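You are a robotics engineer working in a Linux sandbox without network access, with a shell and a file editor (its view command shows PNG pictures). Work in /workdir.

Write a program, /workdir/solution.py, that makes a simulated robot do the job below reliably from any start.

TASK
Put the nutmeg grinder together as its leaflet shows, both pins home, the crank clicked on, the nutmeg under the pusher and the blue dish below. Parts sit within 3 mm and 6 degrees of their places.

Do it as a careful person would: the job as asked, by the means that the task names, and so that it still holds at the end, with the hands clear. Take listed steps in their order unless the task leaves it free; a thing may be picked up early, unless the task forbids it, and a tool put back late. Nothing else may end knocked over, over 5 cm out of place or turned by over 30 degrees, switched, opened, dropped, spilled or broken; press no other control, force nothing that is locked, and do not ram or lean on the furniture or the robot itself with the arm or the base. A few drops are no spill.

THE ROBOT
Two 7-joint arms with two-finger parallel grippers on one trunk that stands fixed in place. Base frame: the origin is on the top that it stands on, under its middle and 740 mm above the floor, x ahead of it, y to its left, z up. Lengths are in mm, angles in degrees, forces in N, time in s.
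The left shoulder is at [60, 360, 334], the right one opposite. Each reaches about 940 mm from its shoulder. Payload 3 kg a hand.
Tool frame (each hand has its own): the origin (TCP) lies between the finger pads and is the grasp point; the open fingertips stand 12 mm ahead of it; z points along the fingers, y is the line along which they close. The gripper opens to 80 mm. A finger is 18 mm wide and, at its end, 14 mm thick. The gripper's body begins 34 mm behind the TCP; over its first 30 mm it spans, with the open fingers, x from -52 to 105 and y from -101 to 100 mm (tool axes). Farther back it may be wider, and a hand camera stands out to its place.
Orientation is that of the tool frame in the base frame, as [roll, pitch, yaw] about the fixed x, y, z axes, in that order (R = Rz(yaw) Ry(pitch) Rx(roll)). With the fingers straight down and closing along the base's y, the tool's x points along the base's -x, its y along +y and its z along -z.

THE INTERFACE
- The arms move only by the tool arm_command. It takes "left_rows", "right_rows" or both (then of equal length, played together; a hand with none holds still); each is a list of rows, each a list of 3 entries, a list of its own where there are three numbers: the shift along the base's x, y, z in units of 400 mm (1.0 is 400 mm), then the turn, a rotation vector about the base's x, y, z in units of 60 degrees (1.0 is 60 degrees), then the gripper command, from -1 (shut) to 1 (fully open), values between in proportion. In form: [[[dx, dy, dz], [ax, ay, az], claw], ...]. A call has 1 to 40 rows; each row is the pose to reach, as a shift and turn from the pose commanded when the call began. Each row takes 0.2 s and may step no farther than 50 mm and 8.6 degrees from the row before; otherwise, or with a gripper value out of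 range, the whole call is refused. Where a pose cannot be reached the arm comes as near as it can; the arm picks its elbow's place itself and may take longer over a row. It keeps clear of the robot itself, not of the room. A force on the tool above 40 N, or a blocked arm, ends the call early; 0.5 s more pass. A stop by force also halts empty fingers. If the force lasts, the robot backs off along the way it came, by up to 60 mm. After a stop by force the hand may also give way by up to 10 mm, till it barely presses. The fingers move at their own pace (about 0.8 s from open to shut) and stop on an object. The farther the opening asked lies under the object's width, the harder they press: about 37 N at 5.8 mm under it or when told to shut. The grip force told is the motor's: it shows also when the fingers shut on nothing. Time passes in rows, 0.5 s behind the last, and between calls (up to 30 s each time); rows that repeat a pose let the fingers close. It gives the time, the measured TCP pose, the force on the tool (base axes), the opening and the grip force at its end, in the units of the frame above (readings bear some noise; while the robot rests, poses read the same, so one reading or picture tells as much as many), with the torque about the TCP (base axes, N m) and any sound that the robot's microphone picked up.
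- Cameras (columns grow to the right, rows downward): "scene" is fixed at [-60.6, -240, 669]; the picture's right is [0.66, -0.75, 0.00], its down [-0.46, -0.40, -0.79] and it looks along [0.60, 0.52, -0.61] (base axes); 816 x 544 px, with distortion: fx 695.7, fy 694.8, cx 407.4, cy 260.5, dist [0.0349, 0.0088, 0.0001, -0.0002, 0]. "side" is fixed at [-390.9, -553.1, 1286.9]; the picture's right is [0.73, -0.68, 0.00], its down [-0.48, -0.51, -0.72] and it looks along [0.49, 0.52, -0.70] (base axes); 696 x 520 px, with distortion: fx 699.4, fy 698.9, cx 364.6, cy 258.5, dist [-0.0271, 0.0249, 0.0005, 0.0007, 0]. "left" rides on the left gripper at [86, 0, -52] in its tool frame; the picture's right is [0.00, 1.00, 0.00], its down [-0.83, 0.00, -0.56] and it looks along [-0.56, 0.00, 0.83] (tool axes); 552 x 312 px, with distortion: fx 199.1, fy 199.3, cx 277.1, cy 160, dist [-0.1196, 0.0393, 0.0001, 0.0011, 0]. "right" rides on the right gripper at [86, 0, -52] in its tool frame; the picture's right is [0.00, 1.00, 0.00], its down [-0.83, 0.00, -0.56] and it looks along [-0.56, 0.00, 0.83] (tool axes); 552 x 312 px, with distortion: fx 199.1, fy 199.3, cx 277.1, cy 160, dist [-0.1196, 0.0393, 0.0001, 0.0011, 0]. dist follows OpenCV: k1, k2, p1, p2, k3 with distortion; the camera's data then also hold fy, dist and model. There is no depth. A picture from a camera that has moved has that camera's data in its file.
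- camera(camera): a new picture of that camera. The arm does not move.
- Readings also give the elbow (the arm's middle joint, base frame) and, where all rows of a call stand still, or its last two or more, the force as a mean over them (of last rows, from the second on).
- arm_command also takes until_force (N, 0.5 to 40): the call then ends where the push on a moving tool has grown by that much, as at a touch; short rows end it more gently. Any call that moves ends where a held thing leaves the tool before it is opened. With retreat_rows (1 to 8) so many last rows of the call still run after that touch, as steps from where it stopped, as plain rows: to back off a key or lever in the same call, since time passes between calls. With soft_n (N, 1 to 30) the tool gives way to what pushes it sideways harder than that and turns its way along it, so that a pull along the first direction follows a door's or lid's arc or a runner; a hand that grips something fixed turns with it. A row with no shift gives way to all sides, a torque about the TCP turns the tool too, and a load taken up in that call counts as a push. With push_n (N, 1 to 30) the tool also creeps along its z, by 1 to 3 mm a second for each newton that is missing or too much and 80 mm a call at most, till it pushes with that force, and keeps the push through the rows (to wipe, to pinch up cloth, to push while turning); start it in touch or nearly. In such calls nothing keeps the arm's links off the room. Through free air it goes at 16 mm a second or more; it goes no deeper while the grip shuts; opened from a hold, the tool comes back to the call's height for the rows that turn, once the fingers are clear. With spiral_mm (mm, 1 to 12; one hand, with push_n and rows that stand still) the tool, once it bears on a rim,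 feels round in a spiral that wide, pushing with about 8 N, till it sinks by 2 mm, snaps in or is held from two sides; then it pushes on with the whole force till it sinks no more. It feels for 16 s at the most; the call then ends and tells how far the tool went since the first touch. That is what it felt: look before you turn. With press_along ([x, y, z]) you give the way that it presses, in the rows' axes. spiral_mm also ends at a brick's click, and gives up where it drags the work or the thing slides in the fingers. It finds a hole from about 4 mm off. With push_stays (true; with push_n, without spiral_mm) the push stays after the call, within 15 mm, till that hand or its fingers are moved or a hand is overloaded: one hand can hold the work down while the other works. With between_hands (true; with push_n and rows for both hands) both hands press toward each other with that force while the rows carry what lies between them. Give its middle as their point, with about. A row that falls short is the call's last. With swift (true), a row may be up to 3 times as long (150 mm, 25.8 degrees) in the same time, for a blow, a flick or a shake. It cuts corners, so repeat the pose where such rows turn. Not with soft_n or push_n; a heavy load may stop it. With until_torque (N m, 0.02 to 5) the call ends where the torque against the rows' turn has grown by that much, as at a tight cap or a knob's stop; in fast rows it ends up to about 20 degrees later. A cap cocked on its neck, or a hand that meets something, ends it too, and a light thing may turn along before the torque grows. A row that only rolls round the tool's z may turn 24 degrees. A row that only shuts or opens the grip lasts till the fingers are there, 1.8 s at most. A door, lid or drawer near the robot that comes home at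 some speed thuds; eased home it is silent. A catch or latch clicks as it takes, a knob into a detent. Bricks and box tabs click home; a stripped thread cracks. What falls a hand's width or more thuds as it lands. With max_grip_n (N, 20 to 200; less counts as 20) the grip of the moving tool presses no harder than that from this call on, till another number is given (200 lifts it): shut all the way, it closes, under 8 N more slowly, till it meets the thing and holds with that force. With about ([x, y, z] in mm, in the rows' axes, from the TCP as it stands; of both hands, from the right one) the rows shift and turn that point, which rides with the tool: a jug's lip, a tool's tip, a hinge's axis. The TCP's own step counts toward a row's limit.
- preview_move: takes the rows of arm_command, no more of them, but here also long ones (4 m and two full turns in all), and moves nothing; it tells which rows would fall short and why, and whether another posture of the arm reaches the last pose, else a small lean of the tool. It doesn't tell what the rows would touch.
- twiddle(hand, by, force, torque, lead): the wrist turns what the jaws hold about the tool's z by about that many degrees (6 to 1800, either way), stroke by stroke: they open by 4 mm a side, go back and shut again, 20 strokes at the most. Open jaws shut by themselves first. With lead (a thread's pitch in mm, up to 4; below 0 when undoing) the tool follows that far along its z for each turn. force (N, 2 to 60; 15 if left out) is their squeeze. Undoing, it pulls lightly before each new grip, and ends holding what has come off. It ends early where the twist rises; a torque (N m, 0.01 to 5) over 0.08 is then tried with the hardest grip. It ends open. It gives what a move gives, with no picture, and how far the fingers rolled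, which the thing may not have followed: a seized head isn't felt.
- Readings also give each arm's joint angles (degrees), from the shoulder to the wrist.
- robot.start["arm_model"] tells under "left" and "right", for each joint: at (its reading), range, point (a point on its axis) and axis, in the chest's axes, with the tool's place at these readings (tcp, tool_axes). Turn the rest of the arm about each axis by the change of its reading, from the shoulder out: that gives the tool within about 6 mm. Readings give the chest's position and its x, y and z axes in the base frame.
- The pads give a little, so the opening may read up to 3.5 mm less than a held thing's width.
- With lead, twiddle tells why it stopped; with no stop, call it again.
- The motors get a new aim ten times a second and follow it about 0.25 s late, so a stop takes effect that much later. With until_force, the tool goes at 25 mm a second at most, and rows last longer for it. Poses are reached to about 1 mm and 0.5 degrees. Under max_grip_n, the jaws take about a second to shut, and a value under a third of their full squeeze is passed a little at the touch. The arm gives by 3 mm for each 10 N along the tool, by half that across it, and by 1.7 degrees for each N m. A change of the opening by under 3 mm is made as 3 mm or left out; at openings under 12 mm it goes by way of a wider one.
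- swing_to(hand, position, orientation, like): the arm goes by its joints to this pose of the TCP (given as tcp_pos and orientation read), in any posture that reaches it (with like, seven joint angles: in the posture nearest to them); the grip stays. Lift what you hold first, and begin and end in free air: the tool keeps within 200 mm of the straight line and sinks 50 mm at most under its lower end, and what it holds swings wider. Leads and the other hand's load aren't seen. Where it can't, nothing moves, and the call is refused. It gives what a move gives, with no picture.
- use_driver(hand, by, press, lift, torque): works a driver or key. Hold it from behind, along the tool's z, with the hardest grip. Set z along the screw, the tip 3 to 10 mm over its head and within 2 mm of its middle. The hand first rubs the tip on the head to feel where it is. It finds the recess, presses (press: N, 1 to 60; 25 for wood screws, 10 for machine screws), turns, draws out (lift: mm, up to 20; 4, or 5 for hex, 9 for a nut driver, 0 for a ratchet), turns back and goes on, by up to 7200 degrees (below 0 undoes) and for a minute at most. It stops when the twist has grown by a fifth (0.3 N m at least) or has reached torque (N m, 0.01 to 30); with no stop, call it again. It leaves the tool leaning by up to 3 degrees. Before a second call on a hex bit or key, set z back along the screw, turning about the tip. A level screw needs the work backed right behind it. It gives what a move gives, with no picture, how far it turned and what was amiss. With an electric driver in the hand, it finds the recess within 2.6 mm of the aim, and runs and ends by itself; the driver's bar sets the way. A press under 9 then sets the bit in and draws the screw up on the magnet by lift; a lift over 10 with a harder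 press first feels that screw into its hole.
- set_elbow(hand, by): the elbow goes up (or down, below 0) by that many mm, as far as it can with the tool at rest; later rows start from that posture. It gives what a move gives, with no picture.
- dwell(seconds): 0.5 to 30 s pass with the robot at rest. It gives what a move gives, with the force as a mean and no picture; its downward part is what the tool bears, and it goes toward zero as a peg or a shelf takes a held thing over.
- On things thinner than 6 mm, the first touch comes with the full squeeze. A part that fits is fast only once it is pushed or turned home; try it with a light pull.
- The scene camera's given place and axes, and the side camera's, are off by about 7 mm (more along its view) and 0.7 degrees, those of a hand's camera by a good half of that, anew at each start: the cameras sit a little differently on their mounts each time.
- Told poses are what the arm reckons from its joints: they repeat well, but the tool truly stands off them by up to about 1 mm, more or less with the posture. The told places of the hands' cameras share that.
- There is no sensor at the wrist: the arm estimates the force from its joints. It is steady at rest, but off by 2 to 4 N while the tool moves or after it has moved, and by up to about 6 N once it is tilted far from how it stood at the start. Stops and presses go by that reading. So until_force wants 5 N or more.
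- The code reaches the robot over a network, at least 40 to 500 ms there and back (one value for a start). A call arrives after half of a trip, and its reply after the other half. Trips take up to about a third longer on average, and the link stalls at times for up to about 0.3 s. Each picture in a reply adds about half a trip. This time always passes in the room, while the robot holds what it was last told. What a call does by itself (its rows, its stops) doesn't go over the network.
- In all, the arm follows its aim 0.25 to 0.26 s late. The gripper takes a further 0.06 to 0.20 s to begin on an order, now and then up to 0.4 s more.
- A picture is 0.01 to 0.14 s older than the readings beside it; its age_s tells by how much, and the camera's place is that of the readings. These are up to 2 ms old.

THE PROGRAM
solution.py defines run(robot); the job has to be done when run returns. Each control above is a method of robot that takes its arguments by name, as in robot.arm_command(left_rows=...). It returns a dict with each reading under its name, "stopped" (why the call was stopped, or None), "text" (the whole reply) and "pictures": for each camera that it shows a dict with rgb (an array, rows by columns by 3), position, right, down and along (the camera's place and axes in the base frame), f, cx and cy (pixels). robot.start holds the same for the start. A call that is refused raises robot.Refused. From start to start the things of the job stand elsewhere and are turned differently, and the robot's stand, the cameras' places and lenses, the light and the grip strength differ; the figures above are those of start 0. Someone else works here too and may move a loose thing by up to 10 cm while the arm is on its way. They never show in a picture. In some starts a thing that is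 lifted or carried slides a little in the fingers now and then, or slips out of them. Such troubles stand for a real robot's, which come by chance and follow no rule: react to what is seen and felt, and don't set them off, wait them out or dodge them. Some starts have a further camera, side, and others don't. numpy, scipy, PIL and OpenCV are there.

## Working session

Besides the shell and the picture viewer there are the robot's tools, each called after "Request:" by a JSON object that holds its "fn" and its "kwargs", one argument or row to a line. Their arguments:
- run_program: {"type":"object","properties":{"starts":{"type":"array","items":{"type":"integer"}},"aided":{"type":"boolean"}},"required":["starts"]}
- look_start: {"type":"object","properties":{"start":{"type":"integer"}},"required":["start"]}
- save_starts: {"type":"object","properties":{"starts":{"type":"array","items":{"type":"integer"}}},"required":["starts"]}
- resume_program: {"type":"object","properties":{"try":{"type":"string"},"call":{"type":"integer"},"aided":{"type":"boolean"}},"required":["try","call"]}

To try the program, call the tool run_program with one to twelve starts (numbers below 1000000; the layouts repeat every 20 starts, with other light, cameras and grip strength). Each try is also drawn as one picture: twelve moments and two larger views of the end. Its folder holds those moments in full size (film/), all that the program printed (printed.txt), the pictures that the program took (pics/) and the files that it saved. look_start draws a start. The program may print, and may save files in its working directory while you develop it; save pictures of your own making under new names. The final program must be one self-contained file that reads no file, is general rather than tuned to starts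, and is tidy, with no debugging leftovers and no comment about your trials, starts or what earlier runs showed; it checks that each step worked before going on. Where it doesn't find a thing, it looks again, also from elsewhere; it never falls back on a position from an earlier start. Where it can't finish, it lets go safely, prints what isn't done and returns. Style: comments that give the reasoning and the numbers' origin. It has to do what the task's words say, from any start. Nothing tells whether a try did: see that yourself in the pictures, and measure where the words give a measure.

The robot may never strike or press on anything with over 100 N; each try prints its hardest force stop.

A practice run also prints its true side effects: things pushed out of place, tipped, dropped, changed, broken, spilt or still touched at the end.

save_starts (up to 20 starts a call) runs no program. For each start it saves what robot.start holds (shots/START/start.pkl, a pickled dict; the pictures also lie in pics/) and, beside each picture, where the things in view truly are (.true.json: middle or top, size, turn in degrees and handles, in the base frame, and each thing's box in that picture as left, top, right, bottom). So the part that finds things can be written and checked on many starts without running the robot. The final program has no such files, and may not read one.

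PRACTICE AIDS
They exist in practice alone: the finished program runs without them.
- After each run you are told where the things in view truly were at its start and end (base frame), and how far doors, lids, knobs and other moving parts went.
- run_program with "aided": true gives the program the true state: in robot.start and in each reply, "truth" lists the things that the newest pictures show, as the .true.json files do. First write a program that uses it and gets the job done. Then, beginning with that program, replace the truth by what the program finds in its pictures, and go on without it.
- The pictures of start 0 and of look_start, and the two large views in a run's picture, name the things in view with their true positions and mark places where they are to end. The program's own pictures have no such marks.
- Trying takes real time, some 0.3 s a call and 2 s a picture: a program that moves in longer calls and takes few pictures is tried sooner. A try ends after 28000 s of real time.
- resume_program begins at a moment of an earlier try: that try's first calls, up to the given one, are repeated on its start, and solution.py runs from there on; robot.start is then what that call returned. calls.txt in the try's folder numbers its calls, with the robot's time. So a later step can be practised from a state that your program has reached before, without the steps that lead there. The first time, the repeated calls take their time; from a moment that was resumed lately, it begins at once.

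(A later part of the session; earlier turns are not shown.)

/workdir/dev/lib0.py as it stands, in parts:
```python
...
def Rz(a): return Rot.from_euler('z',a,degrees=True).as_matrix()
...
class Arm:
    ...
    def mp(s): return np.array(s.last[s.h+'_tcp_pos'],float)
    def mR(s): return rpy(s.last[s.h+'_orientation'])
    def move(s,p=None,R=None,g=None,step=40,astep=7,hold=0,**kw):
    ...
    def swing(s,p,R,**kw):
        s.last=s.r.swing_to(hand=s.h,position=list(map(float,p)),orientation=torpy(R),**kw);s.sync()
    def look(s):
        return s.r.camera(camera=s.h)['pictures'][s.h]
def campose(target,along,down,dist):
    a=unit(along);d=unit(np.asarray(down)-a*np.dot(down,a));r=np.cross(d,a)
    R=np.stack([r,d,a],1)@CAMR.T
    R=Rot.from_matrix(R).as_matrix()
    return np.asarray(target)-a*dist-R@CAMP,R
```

```bash
cd /workdir; cat > dev/rect.py <<'EOF'
import pickle,numpy as np,cv2,json
def proj(c,P):
    d=np.asarray(P,float)-np.array(c['position'])
    z=d@np.array(c['along']);x=d@np.array(c['right'])/z;y=d@np.array(c['down'])/z
    k1,k2,p1,p2,k3=c['dist'];r2=x*x+y*y;s=1+k1*r2+k2*r2*r2+k3*r2**3
    return np.stack([c['cx']+c['f']*(x*s+2*p1*x*y+p2*(r2+2*x*x)),c['cy']+c['fy']*(y*s+p1*(r2+2*y*y)+2*p2*x*y)],-1)
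def ray(c,uv):
    K=np.array([[c['f'],0,c['cx']],[0,c['fy'],c['cy']],[0,0,1]])
    q=cv2.undistortPointsIter(np.array(uv,float).reshape(-1,1,2),K,np.array(c['dist'],float),None,None,(3,50,1e-9)).reshape(-1,2)
    return q[:,:1]*np.array(c['right'])+q[:,1:]*np.array(c['down'])+np.array(c['along'])
def onz(c,uv,z):
    r=ray(c,uv);p=np.array(c['position']);return p+r*((z-p[2])/r[:,2:3])
EOF
python3 -c "
import sys;sys.path.insert(0,'dev')
from rect import *
s=pickle.load(open('shots/0/start.pkl','rb'));c=s['pictures']['scene']
print(onz(c,[[163,333],[374,212]],0)); print(onz(c,[[48,126],[303,39]],265))
"
```

```text
[[248.87385488 481.18136091   0.        ]
 [662.63287369 470.59072825   0.        ]]
[[247.88986429 631.4756808  265.        ]
 [669.93770374 624.99328379 265.        ]]
```

Request:
{"fn": "run_program", "kwargs": {
  "starts": [0],
  "aided": true
}}

```text
start 0: the program ran to its end; ended at 16 s after 15 calls; force stops 0; side effects: none; picture: runs/002_start0/film.png
truly, at the start (base frame, mm): iron grinder base middle [438.0, 352.0, 20.0], turned 0.0 degrees; square column middle [305.0, 348.0, 40.0], turned 3.0 degrees; lock pin middle [385.0, 148.0, 19.0], turned 11.0 degrees; grinder housing middle [184.0, 179.0, 47.0], turned -108.0 degrees; lock pin middle [434.0, 157.0, 19.0], turned 11.0 degrees; grating drum middle [505.0, 185.0, 39.0], turned -149.0 degrees; feed chute middle [656.0, 302.0, 21.0], turned 90.0 degrees; round nutmeg middle [228.0, 291.0, 11.0], turned 177.0 degrees; wooden pusher middle [355.0, 443.0, 30.0], turned 177.0 degrees; blue catch dish middle [568.0, 309.0, 12.0], turned -136.0 degrees; red grinder crank middle [265.0, 178.0, 14.0], turned -90.0 degrees; grinder leaflet middle [452.0, 581.0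, 133.0], turned 0.0 degrees; drum rest middle [446.0, 174.0, 11.0], turned 11.0 degrees
truly, at the end (base frame, mm): iron grinder base middle [438.0, 352.0, 20.0], turned 0.0 degrees; square column middle [305.0, 348.0, 40.0], turned 3.0 degrees; lock pin middle [385.0, 148.0, 19.0], turned 11.0 degrees; grinder housing middle [184.0, 179.0, 47.0], turned -108.0 degrees; lock pin middle [434.0, 157.0, 19.0], turned 11.0 degrees; grating drum middle [505.0, 185.0, 39.0], turned -149.0 degrees; feed chute middle [656.0, 302.0, 21.0], turned 90.0 degrees; round nutmeg middle [228.0, 291.0, 11.0], turned 177.0 degrees; wooden pusher middle [355.0, 443.0, 30.0], turned 177.0 degrees; blue catch dish middle [568.0, 309.0, 12.0], turned -136.0 degrees; red grinder crank middle [265.0, 178.0, 14.0], turned -90.0 degrees; grinder leaflet middle [452.0, 581.0, 133.0], turned 0.0 degrees; drum rest middle [446.0, 174.0, 11.0], turned 11.0 degrees

time: 11.6
left_tcp_pos: [576.7, 489.0, 109.3]
left_orientation: [-179.4, -83.2, 89.5]
left_ft_force: [-1.1, 0.9, -1.0]
left_moment: [-0.26, -0.03, 0.06]
left_width: 79.9
left_gripper_force: 0.1
left_joint angles: [-18.1, 41.9, 27.8, 118.6, -91.3, 101.8, -22.4]
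left_elbow: [323.9, 406.0, 519.9]
right_tcp_pos: [485.6, 5.8, 258.4]
right_orientation: [-180.0, 0.0, 179.9]
right_ft_force: [0.4, 0.4, -0.3]
right_moment: [-0.15, -0.12, -0.18]
right_width: 79.9
right_gripper_force: 0.0
right_joint angles: [35.2, 7.0, 5.6, 121.2, -0.9, 51.8, 41.3]
right_elbow: [153.0, -284.1, 638.0]
left joints allow a turn about the tool's z of: [180.0, -140.0]
chest position: [-0.1, -0.0, 334.0]
chest axes: [[1.0, -0.0001, 0.0], [0.0001, 1.0, 0.0], [0.0, 0.0, 1.0]]
dict_keys([])
[452.         489.46134289 109.43535275] [-179.99999999999994, -83.23683869386399, 89.99999999999994]
time: 13.3
left_tcp_pos: [452.0, 489.4, 109.9]
left_orientation: [-179.6, -83.2, 89.6]
left_ft_force: [-1.9, 0.9, -1.3]
left_moment: [-0.12, -0.15, -0.1]
left_width: 79.9
left_gripper_force: 0.1
left_joint angles: [-21.3, 31.5, 30.4, 140.3, -86.6, 99.3, -10.6]
left_elbow: [284.9, 403.0, 565.9]
right_tcp_pos: [485.5, 5.9, 258.3]
right_orientation: [-180.0, 0.0, 179.9]
right_ft_force: [0.3, 0.5, -0.3]
right_moment: [-0.19, -0.12, -0.16]
right_width: 79.9
right_gripper_force: 0.0
right_joint angles: [35.2, 7.0, 5.6, 121.2, -0.9, 51.9, 41.4]
right_elbow: [153.0, -284.1, 638.0]
left joints allow a turn about the tool's z of: [190.0, -130.0]
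chest position: [-0.1, -0.0, 334.0]
chest axes: [[1.0, 0.0001, 0.0], [-0.0001, 1.0, 0.0], [0.0, 0.0, 1.0]]
dict_keys([])
[327.         489.46134289 109.43535275] [-179.99999999999994, -83.23683869386399, 89.99999999999994]
time: 15.0
left_tcp_pos: [326.5, 489.8, 109.5]
left_orientation: [-179.7, -83.2, 89.7]
left_ft_force: [-1.9, 0.3, -0.7]
left_moment: [-0.08, -0.07, -0.02]
left_width: 79.9
left_gripper_force: 0.1
left_joint angles: [-22.8, 24.1, 33.4, 158.8, -81.8, 96.1, 1.1]
left_elbow: [254.1, 391.9, 594.8]
right_tcp_pos: [485.5, 5.9, 258.3]
right_orientation: [-180.0, 0.0, 179.9]
right_ft_force: [0.4, 0.4, -0.3]
right_moment: [-0.14, -0.12, -0.18]
right_width: 79.9
right_gripper_force: 0.0
right_joint angles: [35.2, 7.0, 5.6, 121.2, -0.9, 51.9, 41.4]
right_elbow: [153.0, -284.1, 638.0]
left joints allow a turn about the tool's z of: [210.0, -110.0]
chest position: [-0.1, -0.0, 334.0]
chest axes: [[1.0, 0.0001, 0.0], [-0.0001, 1.0, 0.0], [0.0, 0.0, 1.0]]
dict_keys([])
```

```bash
cd /workdir; ls runs/002_start0 runs/002_start0/pics; cat runs/002_start0/calls.txt | cut -c1-200 | head; python3 -c "
import cv2,glob,numpy as np
fs=sorted(glob.glob('runs/002_start0/pics/*left.png'))[-6:]
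ims=[cv2.imread(f) for f in fs]
ims=[ims[i] for i in (0,1,2,5,4,3)]
cv2.imwrite('pics/a.png',np.vstack([np.hstack(ims[:3]),np.hstack(ims[3:])]))
"
```

```text
runs/002_start0:
calls.txt
film
film.png
pics
printed.txt
solution.py

runs/002_start0/pics:
000_left.json
000_left.png
000_right.json
000_right.png
000_scene.json
000_scene.png
000_side.json
000_side.png
005_left.json
005_left.png
007_left.json
007_left.png
009_left.json
009_left.png
012_left.json
012_left.png
014_left.json
014_left.png
016_left.json
016_left.png
1 1.4 s arm_command
2 5.4 s arm_command
3 6.8 s arm_command
4 6.8 s camera
5 8.4 s arm_command
6 8.5 s camera
7 10.1 s arm_command
8 10.2 s camera
9 11.6 s arm_command
10 11.7 s camera
```

View /workdir/pics/a.png

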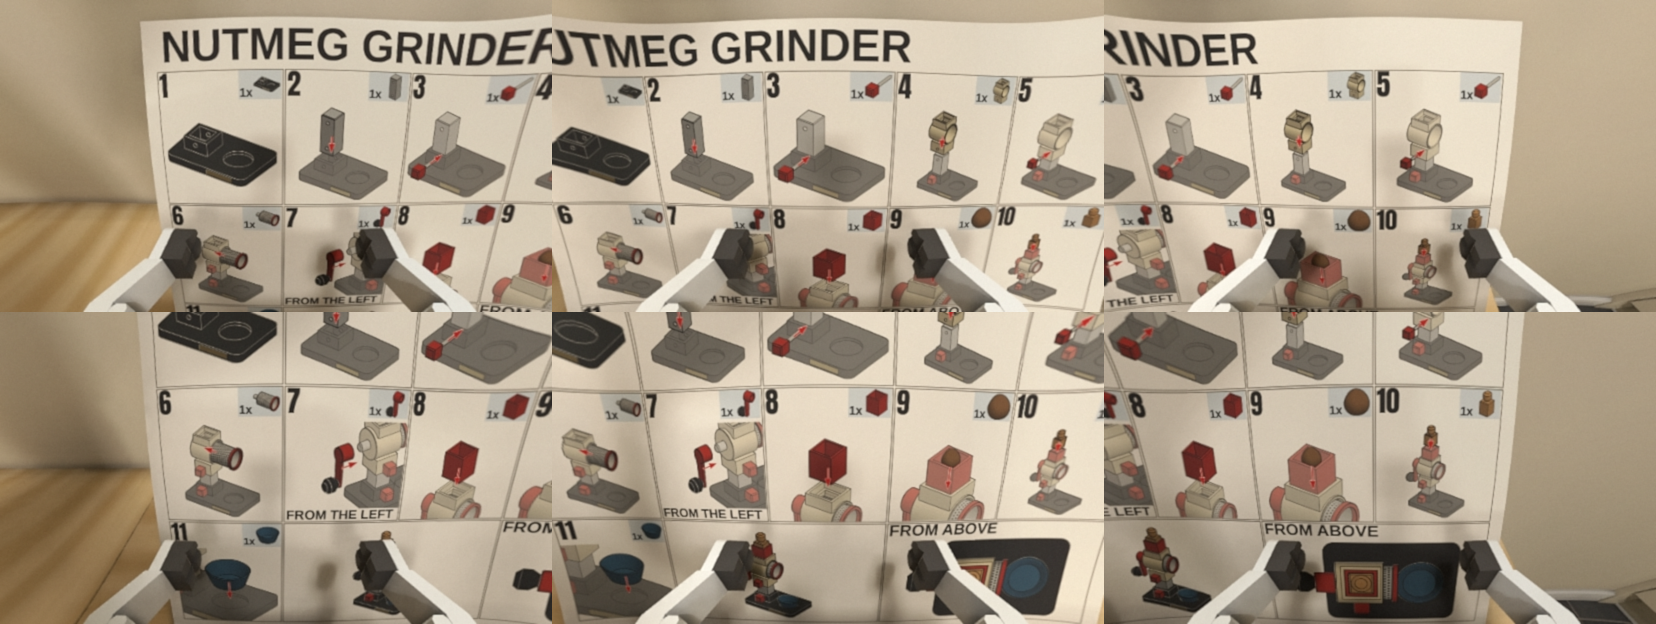

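```bash
cd /workdir; python3 -c "
import cv2,glob,numpy as np
fs=sorted(glob.glob('runs/002_start0/pics/*left.png'))[-6:]
ims=[cv2.imread(f) for f in fs]
def c(i,x,y,w=135,h=135): return cv2.resize(ims[i][y:y+h,x:x+w],(405,405),interpolation=cv2.INTER_CUBIC)
a=[c(0,155,68),c(0,282,68),c(1,205,68),c(2,140,68),c(2,268,68),c(5,152,72),c(5,280,72),c(4,205,72),c(3,150,72),c(3,268,72),c(4,150,177),c(3,215,177,160,135)]
cv2.imwrite('pics/a.png',np.vstack([np.hstack(a[k:k+4]) for k in (0,4,8)]))
"
```

```text
(no output)
```

View /workdir/pics/a.png

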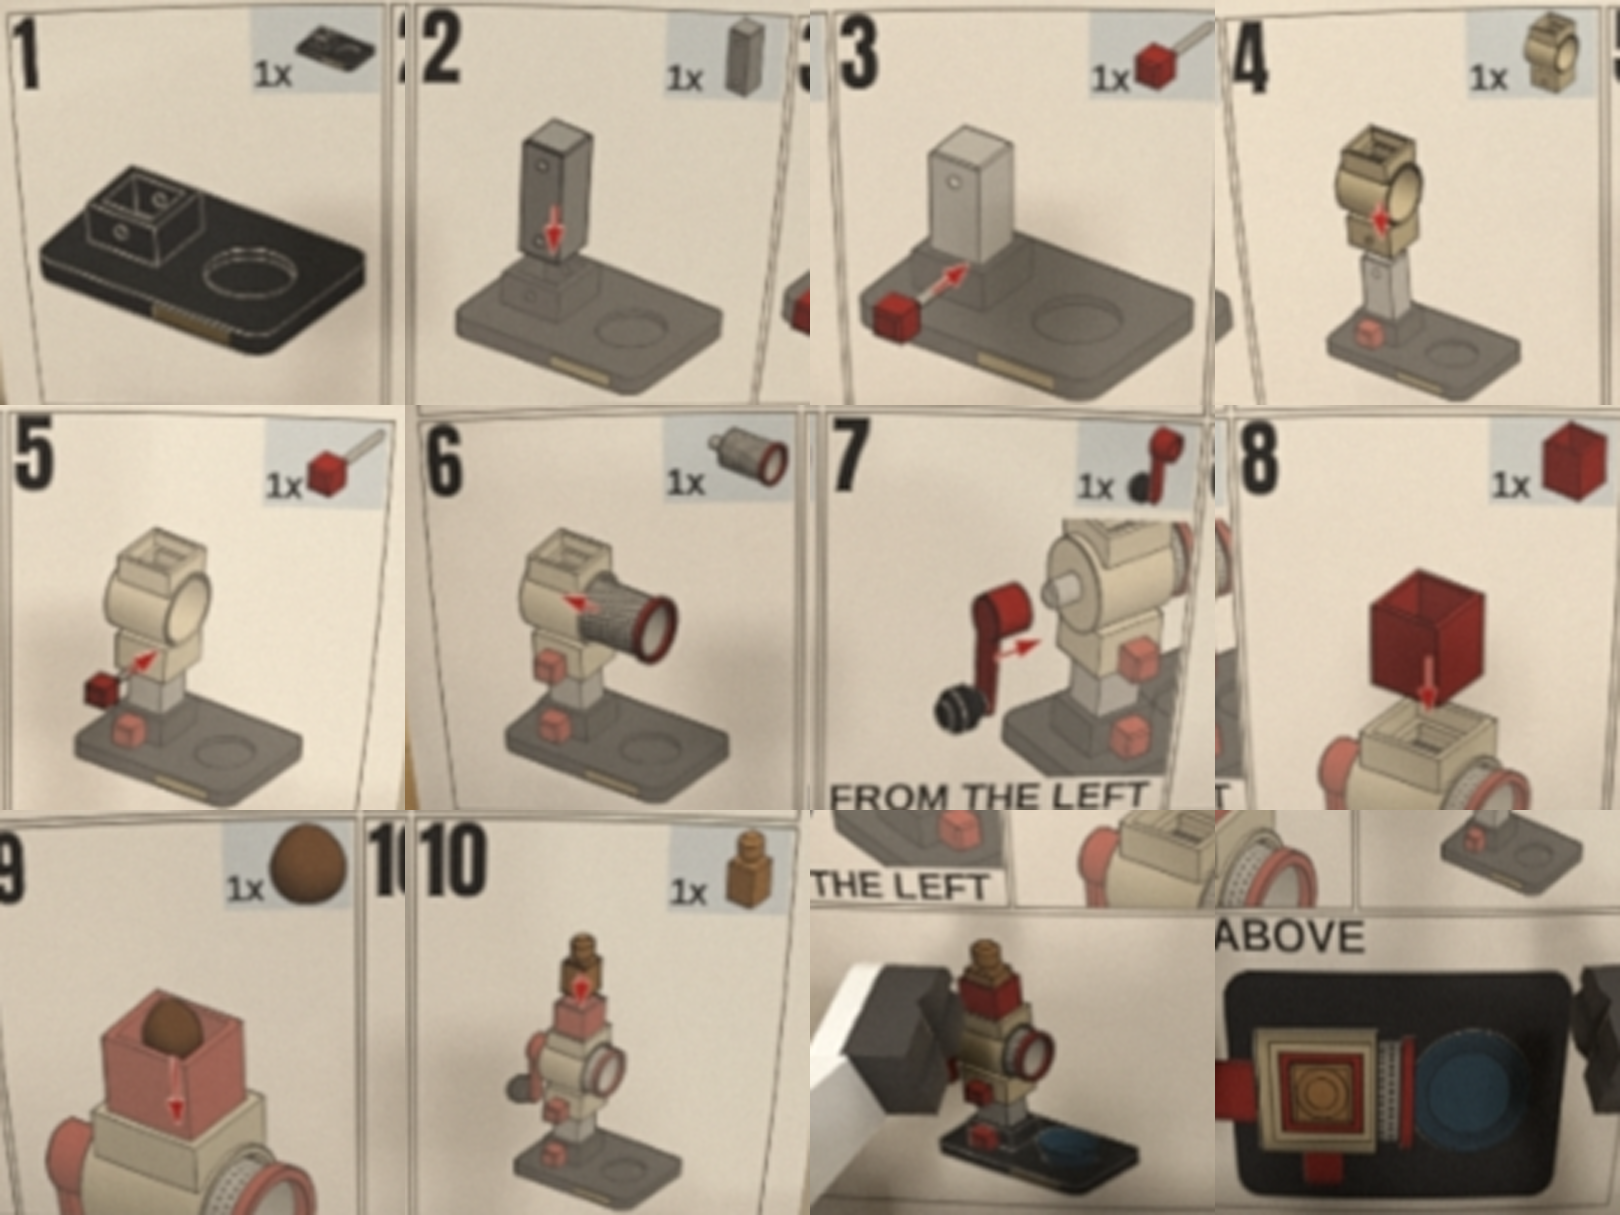

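```bash
cd /workdir
cat dev/lib0.py > solution.py; cat >> solution.py <<'EOF'
def handpts():
    P=[]
    for x in (-45,0,45):
        for y in np.linspace(-102,102,11):
            for z in (-34,-70,-110):P.append([x,y,z])
    for y in (-54,-40,40,54):
        for x in(-10,10):
            for z in(12,-10):P.append([x,y,z])
    for x in(60,105):
        for y in(-22,22):
            for z in(-34,-70):P.append([x,y,z])
    for z in(-140,-180,-220,-260):
        for a in range(0,360,45):P.append([60*np.cos(np.radians(a)),60*np.sin(np.radians(a)),z])
    return np.array(P,float)
HP=handpts()
def clear(p,R,things):
    W=HP@R.T+p;m=W[:,2].min()
    for t in things:
        c=np.array(t['centre']);s=np.array(t['size'])
        if 'leaflet' in t['name']:
            q=(W-c)@Rz(t['yaw']); d=np.maximum.reduce([-(q[:,1]+96)*.866+W[:,2]*.5,np.abs(q[:,0])-210,W[:,2]-265])
        else:
            r=s.max()/2 if t['tilt'] else np.hypot(*s[:2])/2
            if s[0]>100:
                q=np.abs((W-c)@Rz(t['yaw']))-s/2;d=q.max(1)
            else: d=np.maximum(np.hypot(*(W-c)[:,:2].T)-r,W[:,2]-t['foot_top_z'][1])
        m=min(m,d.min())
    m=min(m,(np.hypot(W[:,0]-60,W[:,1]-360)-110).min())
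    return m
def run(robot):
    L=Arm(robot,'left')
    T=robot.start['truth']
    import json
    log=[]
    L.move([400,330,330])
    for t in T:
        if t['name'] in('grinder leaflet','round nutmeg','drum rest'):continue
        c=np.array(t['centre'])
        for az,el in [(a,e) for a,e in((-30,88),(0,50),(45,30),(90,50),(135,30),(-45,30),(-90,50),(-135,30),(180,50))]:
            al=Rz(az)@np.array([np.cos(np.radians(el)),0,-np.sin(np.radians(el))]);dn=Rz(az)@np.array([-np.sin(np.radians(el)),0,-np.cos(np.radians(el))])
            best=None
            for dist in (110,125,145,170):
                p,R=campose(c,al,-dn,dist)
                if clear(p,R,T)>12: best=(p,R);break
            if best is None: continue
            p,R=best
            try:
                L.move([L.p[0],L.p[1],260])
                L.swing([p[0],p[1],260],R,like=[0,0,0,130,0,50,0])
            except robot.Refused as e:
                print('ref',t['name'],az,el,str(e)[:100]);continue
            L.move(p,R,hold=1)
            pic=L.look()
            log.append(dict(name=t['name'],az=az,el=el,pic=pic,p=L.mp(),R=L.mR(),q=L.last['left_joint angles']))
    L.move([L.p[0],L.p[1],260])
    pickle.dump((T,log),open('survey.pkl','wb'))
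    print(len(log))
EOF
```

```text
(no output)
```

Request:
{"fn": "run_program", "kwargs": {
  "starts": [15],
  "aided": true
}}

```text
start 15: the program ran to its end; ended at 341 s after 236 calls; force stops 0; side effects: pressed on wallx- with the arm or base; picture: runs/003_start15/film.png
truly, at the start (base frame, mm): iron grinder base middle [445.0, 350.0, 20.0], turned 2.0 degrees; square column middle [283.0, 420.0, 40.0], turned 34.0 degrees; lock pin middle [383.0, 159.0, 19.0], turned -2.0 degrees; grinder housing middle [216.0, 315.0, 47.0], turned -163.0 degrees; lock pin middle [433.0, 157.0, 19.0], turned -2.0 degrees; grating drum middle [509.0, 170.0, 39.0], turned -161.0 degrees; feed chute middle [300.0, 278.0, 21.0], turned -89.0 degrees; round nutmeg middle [423.0, 262.0, 11.0], turned 125.0 degrees; wooden pusher middle [572.0, 286.0, 30.0], turned 68.0 degrees; blue catch dish middle [609.0, 390.0, 12.0], turned 75.0 degrees; red grinder crank middle [229.0, 221.0, 14.0], turned -97.0 degrees; grinder leaflet middle [440.0, 583.0, 133.0], turned 0.0 degrees; drum rest middle [449.0, 171.0, 11.0], turned -2.0 degrees
truly, at the end (base frame, mm): iron grinder base middle [445.0, 350.0, 20.0], turned 2.0 degrees; square column middle [283.0, 420.0, 40.0], turned 34.0 degrees; lock pin middle [383.0, 159.0, 19.0], turned -2.0 degrees; grinder housing middle [216.0, 315.0, 47.0], turned -163.0 degrees; lock pin middle [433.0, 157.0, 19.0], turned -2.0 degrees; grating drum middle [509.0, 170.0, 39.0], turned -161.0 degrees; feed chute middle [300.0, 278.0, 21.0], turned -89.0 degrees; round nutmeg middle [423.0, 262.0, 11.0], turned 125.0 degrees; wooden pusher middle [572.0, 286.0, 30.0], turned 68.0 degrees; blue catch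 dish middle [609.0, 390.0, 12.0], turned 75.0 degrees; red grinder crank middle [229.0, 221.0, 14.0], turned -97.0 degrees; drum rest middle [449.0, 171.0, 11.0], turned -2.0 degrees; grinder leaflet middle [440.0, 583.0, 133.0], turned 0.0 degrees
8]
left_orientation: [180.0, 25.3, 45.1]
left_ft_force: [0.3, 0.8, -1.1]
left_moment: [-0.04, 0.01, 0.17]
left_width: 79.9
left_gripper_force: 0.0
left_joint angles: [52.9, -55.4, -54.2, 163.3, -20.3, 71.3, -106.6]
left_elbow: [-27.1, 586.1, 552.8]
right_
ref wooden pusher -30 88 it found no way there; nothing moved
ref wooden pusher 90 50 it found no way there; nothing moved
ref wooden pusher 135 30 it found no way there; nothing moved
stopped stopped in row 4 (left hand): the arm was blocked (forearm on something outside); the commanded pose is now the measured one
  off 93.31642386996351 time: 242.9
left_tcp_pos: [565.5, 282.5, 169.0]
left_orientation: [-177.8, 26.4, 46.2]
left_ft_force: [-0.7, 0.2, -0.5]
left_moment: [-0.08, -0.1, 0.23]
left_width: 79.9
left_gripper_force: 0.0
left_joint angles: [-67.6, 60.3, 79.4, 117.9, -39.2, 73.0, -100.7]
left_elbow: [242.9, 590.0, 477.9]
right
stopped stopped in row 2 (left hand): the arm was blocked; the commanded pose is now the measured one
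  off 166.26230191867214 time: 247.6
left_tcp_pos: [550.3, 280.6, 237.5]
left_orientation: [178.1, 14.4, 14.2]
left_ft_force: [-1.1, 1.9, -1.3]
left_moment: [-0.32, -0.08, 0.16]
left_width: 79.9
left_gripper_force: 0.0
left_joint angles: [-71.2, 66.6, 95.0, 120.7, -53.6, 87.2, -117.8]
left_elbow: [230.1, 605.1, 465.8]
right
ref blue catch dish 135 30 it found no way there; nothing moved
stopped stopped in row 3 (left hand): the arm was blocked (forearm on something outside); the commanded pose is now the measured one
  off 170.3561262465373 time: 298.2
left_tcp_pos: [607.6, 371.4, 227.4]
left_orientation: [-177.6, 20.2, 55.6]
left_ft_force: [-0.4, 1.4, -0.8]
left_moment: [-0.16, -0.23, 0.19]
left_width: 79.9
left_gripper_force: 0.1
left_joint angles: [-73.1, 51.0, 80.4, 111.5, -34.4, 75.1, -102.7]
left_elbow: [211.9, 580.0, 522.1]
righ
  off 87.51251064464863 time: 326.3
left_tcp_pos: [230.0, 202.0, 188.8]
left_orientation: [179.7, 6.0, -90.1]
left_ft_force: [0.9, 1.1, 0.0]
left_moment: [-0.12, 0.09, -0.08]
left_width: 79.9
left_gripper_force: 0.1
left_joint angles: [-10.4, -98.8, 75.3, 173.7, 70.3, 100.1, 84.6]
left_elbow: [-236.0, 223.9, 306.1]
left ha
  off 87.517413476328 time: 327.8
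left_tcp_pos: [230.5, 201.7, 347.5]
left_orientation: [179.9, 5.6, -90.0]
left_ft_force: [0.6, -0.2, -2.4]
left_moment: [-0.02, 0.08, 0.06]
left_width: 79.9
left_gripper_force: 0.0
left_joint angles: [-14.9, -84.8, 41.6, 159.2, 36.5, 100.4, 88.0]
left_elbow: [-224.9, 228.0, 424.0]
right_
45
```

```bash
cd /workdir; grep -E "^(ref|stopped|  off)" runs/003_start15/printed.txt | cut -c1-140; cat > dev/sheet.py <<'EOF'
import sys,pickle,cv2,numpy as np
T,log=pickle.load(open(sys.argv[1],'rb'))
names=sys.argv[2].split(',')
ims=[]
for i,l in enumerate(log):
    if any(n in l['name'] for n in names):
        im=l['pic']['rgb'][:,:,::-1]
        w=int(sys.argv[3]) if len(sys.argv)>3 else 200
        im=cv2.resize(im[160-w//2:160+w//2,277-w//2:277+w//2],(400,400),interpolation=cv2.INTER_CUBIC)
        cv2.putText(im,f"{i} {l['az']} {l['el']}",(5,20),0,.6,(255,0,255),2);ims.append(im)
while len(ims)%4: ims.append(np.zeros_like(ims[0]))
cv2.imwrite('pics/a.png',np.vstack([np.hstack(ims[k:k+4]) for k in range(0,len(ims),4)]))
EOF
python3 dev/sheet.py runs/003_start15/survey.pkl base,column,housing 220;python3 -c "
import pickle
T,log=pickle.load(open('runs/003_start15/survey.pkl','rb'));print([(i,l['name'][-6:]) for i,l in enumerate(log)])"
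```

```text
ref iron grinder base 135 30 it found no way there; nothing moved
stopped stopped in row 3 (left hand): the arm was blocked (forearm on something outside); the commanded pose is now the measured one
  off 151.37042522502904 time: 42.5
stopped stopped in row 1 (left hand): the arm was blocked; the commanded pose is now the measured one
  off 27.706136504391935 time: 44.3
stopped stopped in row 10 (left hand): the arm was blocked (forearm on something outside); the commanded pose is now the measured one
  off 35.08179664642843 time: 50.2
ref square column 0 50 it found no way there; nothing moved
ref square column 135 30 it found no way there; nothing moved
  off 116.45591490854098 time: 63.6
stopped stopped in row 2 (left hand): the arm was blocked (forearm on something outside); the commanded pose is now the measured one
  off 34.60442543151679 time: 64.6
stopped stopped in row 2 (left hand): the arm was blocked (forearm on something outside); the commanded pose is now the measured one
  off 136.64515099973326 time: 66.7
ref square column 180 50 it found no way there; nothing moved
ref lock pin -30 88 it found no way there; nothing moved
ref lock pin 90 50 it found no way there; nothing moved
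ref lock pin 135 30 it found no way there; nothing moved
ref grinder housing 135 30 it found no way there; nothing moved
ref grinder housing 180 50 it found no way there; nothing moved
ref lock pin -30 88 it found no way there; nothing moved
ref lock pin 45 30 it found no way there; nothing moved
ref lock pin 90 50 it found no way there; nothing moved
ref lock pin 135 30 it found no way there; nothing moved
ref lock pin -135 30 it found no way there; nothing moved
ref lock pin 180 50 it found no way there; nothing moved
ref grating drum -30 88 it found no way there; nothing moved
ref grating drum 0 50 it found no way there; nothing moved
ref grating drum 45 30 it found no way there; nothing moved
ref grating drum 90 50 it found no way there; nothing moved
ref grating drum 135 30 it found no way there; nothing moved
ref grating drum -90 50 it found no way there; nothing moved
ref grating drum 180 50 it found no way there; nothing moved
stopped stopped in row 2 (left hand): the arm was blocked (forearm on something outside); the commanded pose is now the measured one
  off 162.81834264583313 time: 178.5
ref feed chute 135 30 it found no way there; nothing moved
stopped stopped in row 5 (left hand): the arm was blocked; the commanded pose is now the measured one
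  off 9.222736476827219 time: 196.0
ref wooden pusher -30 88 it found no way there; nothing moved
ref wooden pusher 90 50 it found no way there; nothing moved
ref wooden pusher 135 30 it found no way there; nothing moved
stopped stopped in row 4 (left hand): the arm was blocked (forearm on something outside); the commanded pose is now the measured one
  off 93.31642386996351 time: 242.9
stopped stopped in row 2 (left hand): the arm was blocked; the commanded pose is now the measured one
  off 166.26230191867214 time: 247.6
ref blue catch dish 135 30 it found no way there; nothing moved
stopped stopped in row 3 (left hand): the arm was blocked (forearm on something outside); the commanded pose is now the measured one
  off 170.3561262465373 time: 298.2
  off 87.51251064464863 time: 326.3
  off 87.517413476328 time: 327.8
[(0, 'r base'), (1, 'r base'), (2, 'r base'), (3, 'r base'), (4, 'r base'), (5, 'r base'), (6, 'r base'), (7, 'r base'), (8, 'column'), (9, 'column'), (10, 'column'), (11, 'ck pin'), (12, 'ck pin'), (13, 'ck pin'), (14, 'ck pin'), (15, 'ck pin'), (16, 'ck pin'), (17, 'ousing'), (18, 'ck pin'), (19, 'ck pin'), (20, 'ck pin'), (21, 'g drum'), (22, 'g drum'), (23, ' chute'), (24, ' chute'), (25, ' chute'), (26, ' chute'), (27, ' chute'), (28, 'pusher'), (29, 'pusher'), (30, 'pusher'), (31, 'pusher'), (32, 'pusher'), (33, 'pusher'), (34, 'h dish'), (35, 'h dish'), (36, 'h dish'), (37, 'h dish'), (38, 'h dish'), (39, 'h dish'), (40, 'h dish'), (41, 'h dish'), (42, ' crank'), (43, ' crank'), (44, ' crank')]
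```

View /workdir/pics/a.png

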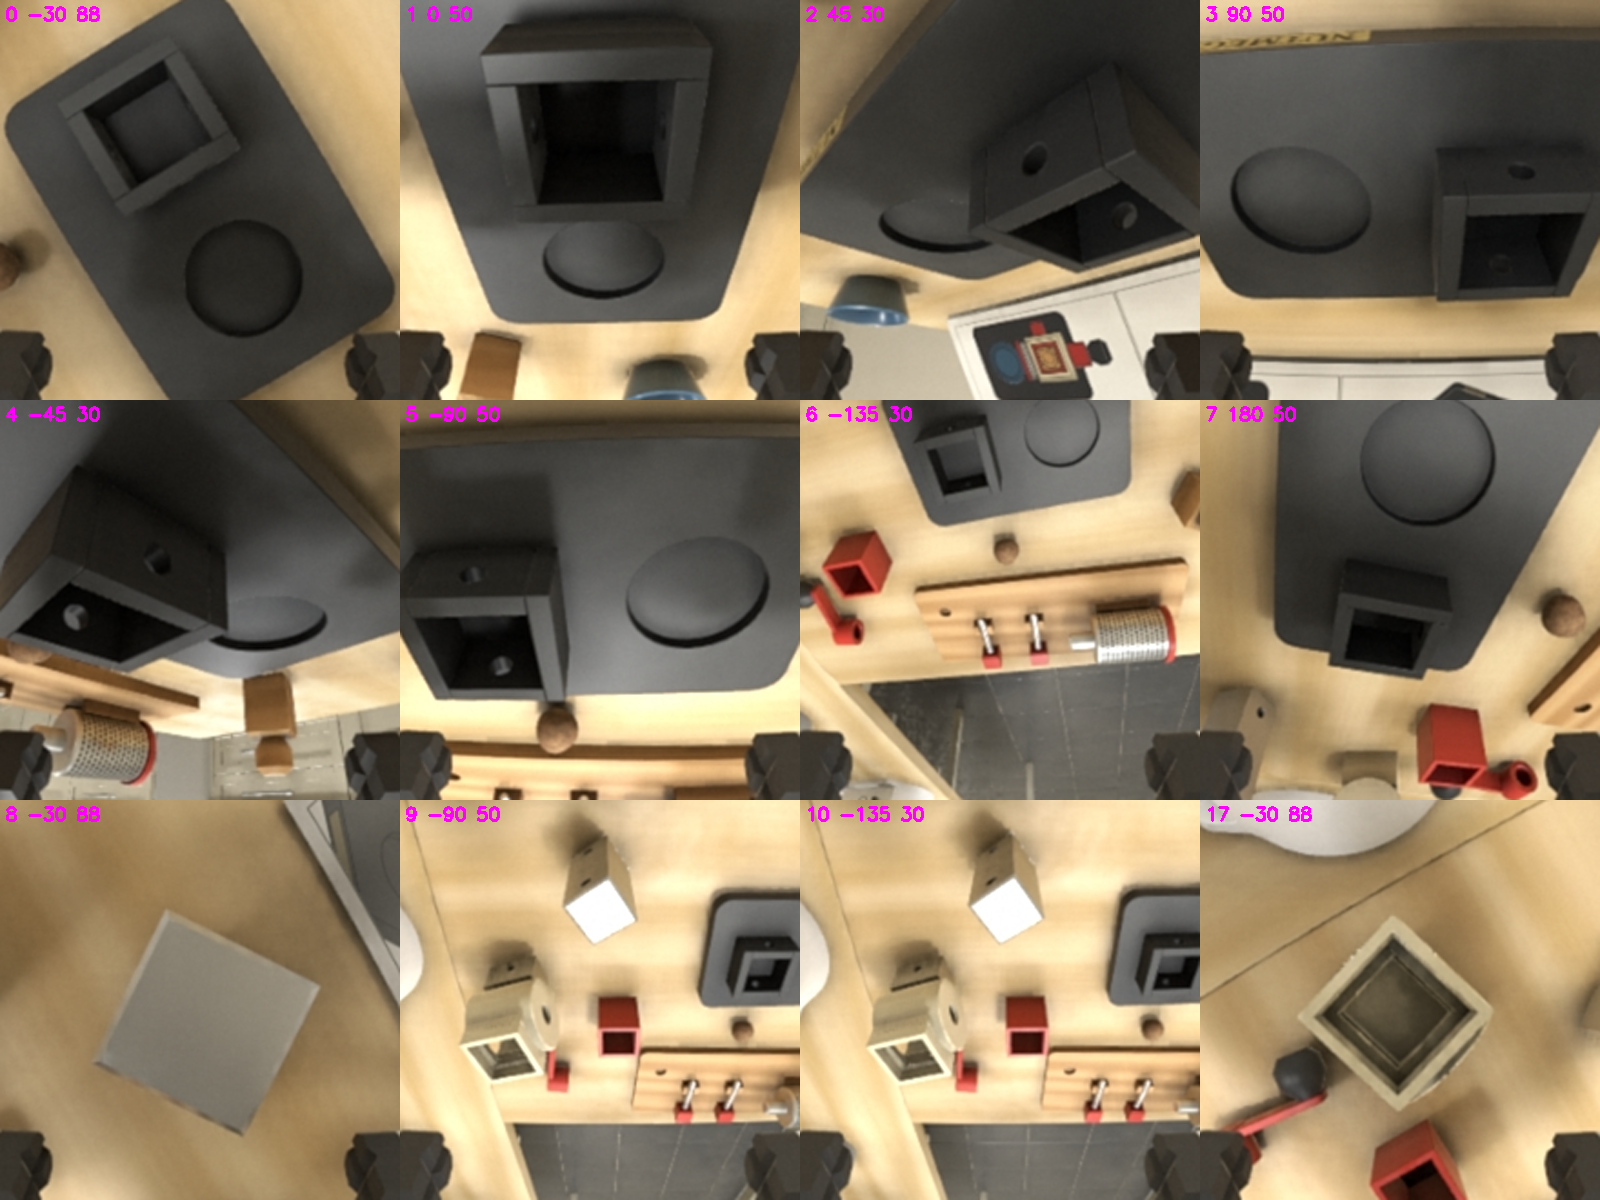

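```bash
cd /workdir; python3 dev/sheet.py runs/003_start15/survey.pkl pin,drum,crank 200; cp pics/a.png pics/b.png;  python3 dev/sheet.py runs/003_start15/survey.pkl chute,pusher,dish 180; python3 -c "
import cv2
a=cv2.imread('/workdir/pics/a.png');cv2.imwrite('/workdir/pics/a.png',cv2.resize(a,None,fx=.65,fy=.65,interpolation=cv2.INTER_AREA))"
```

```text
(no output)
```

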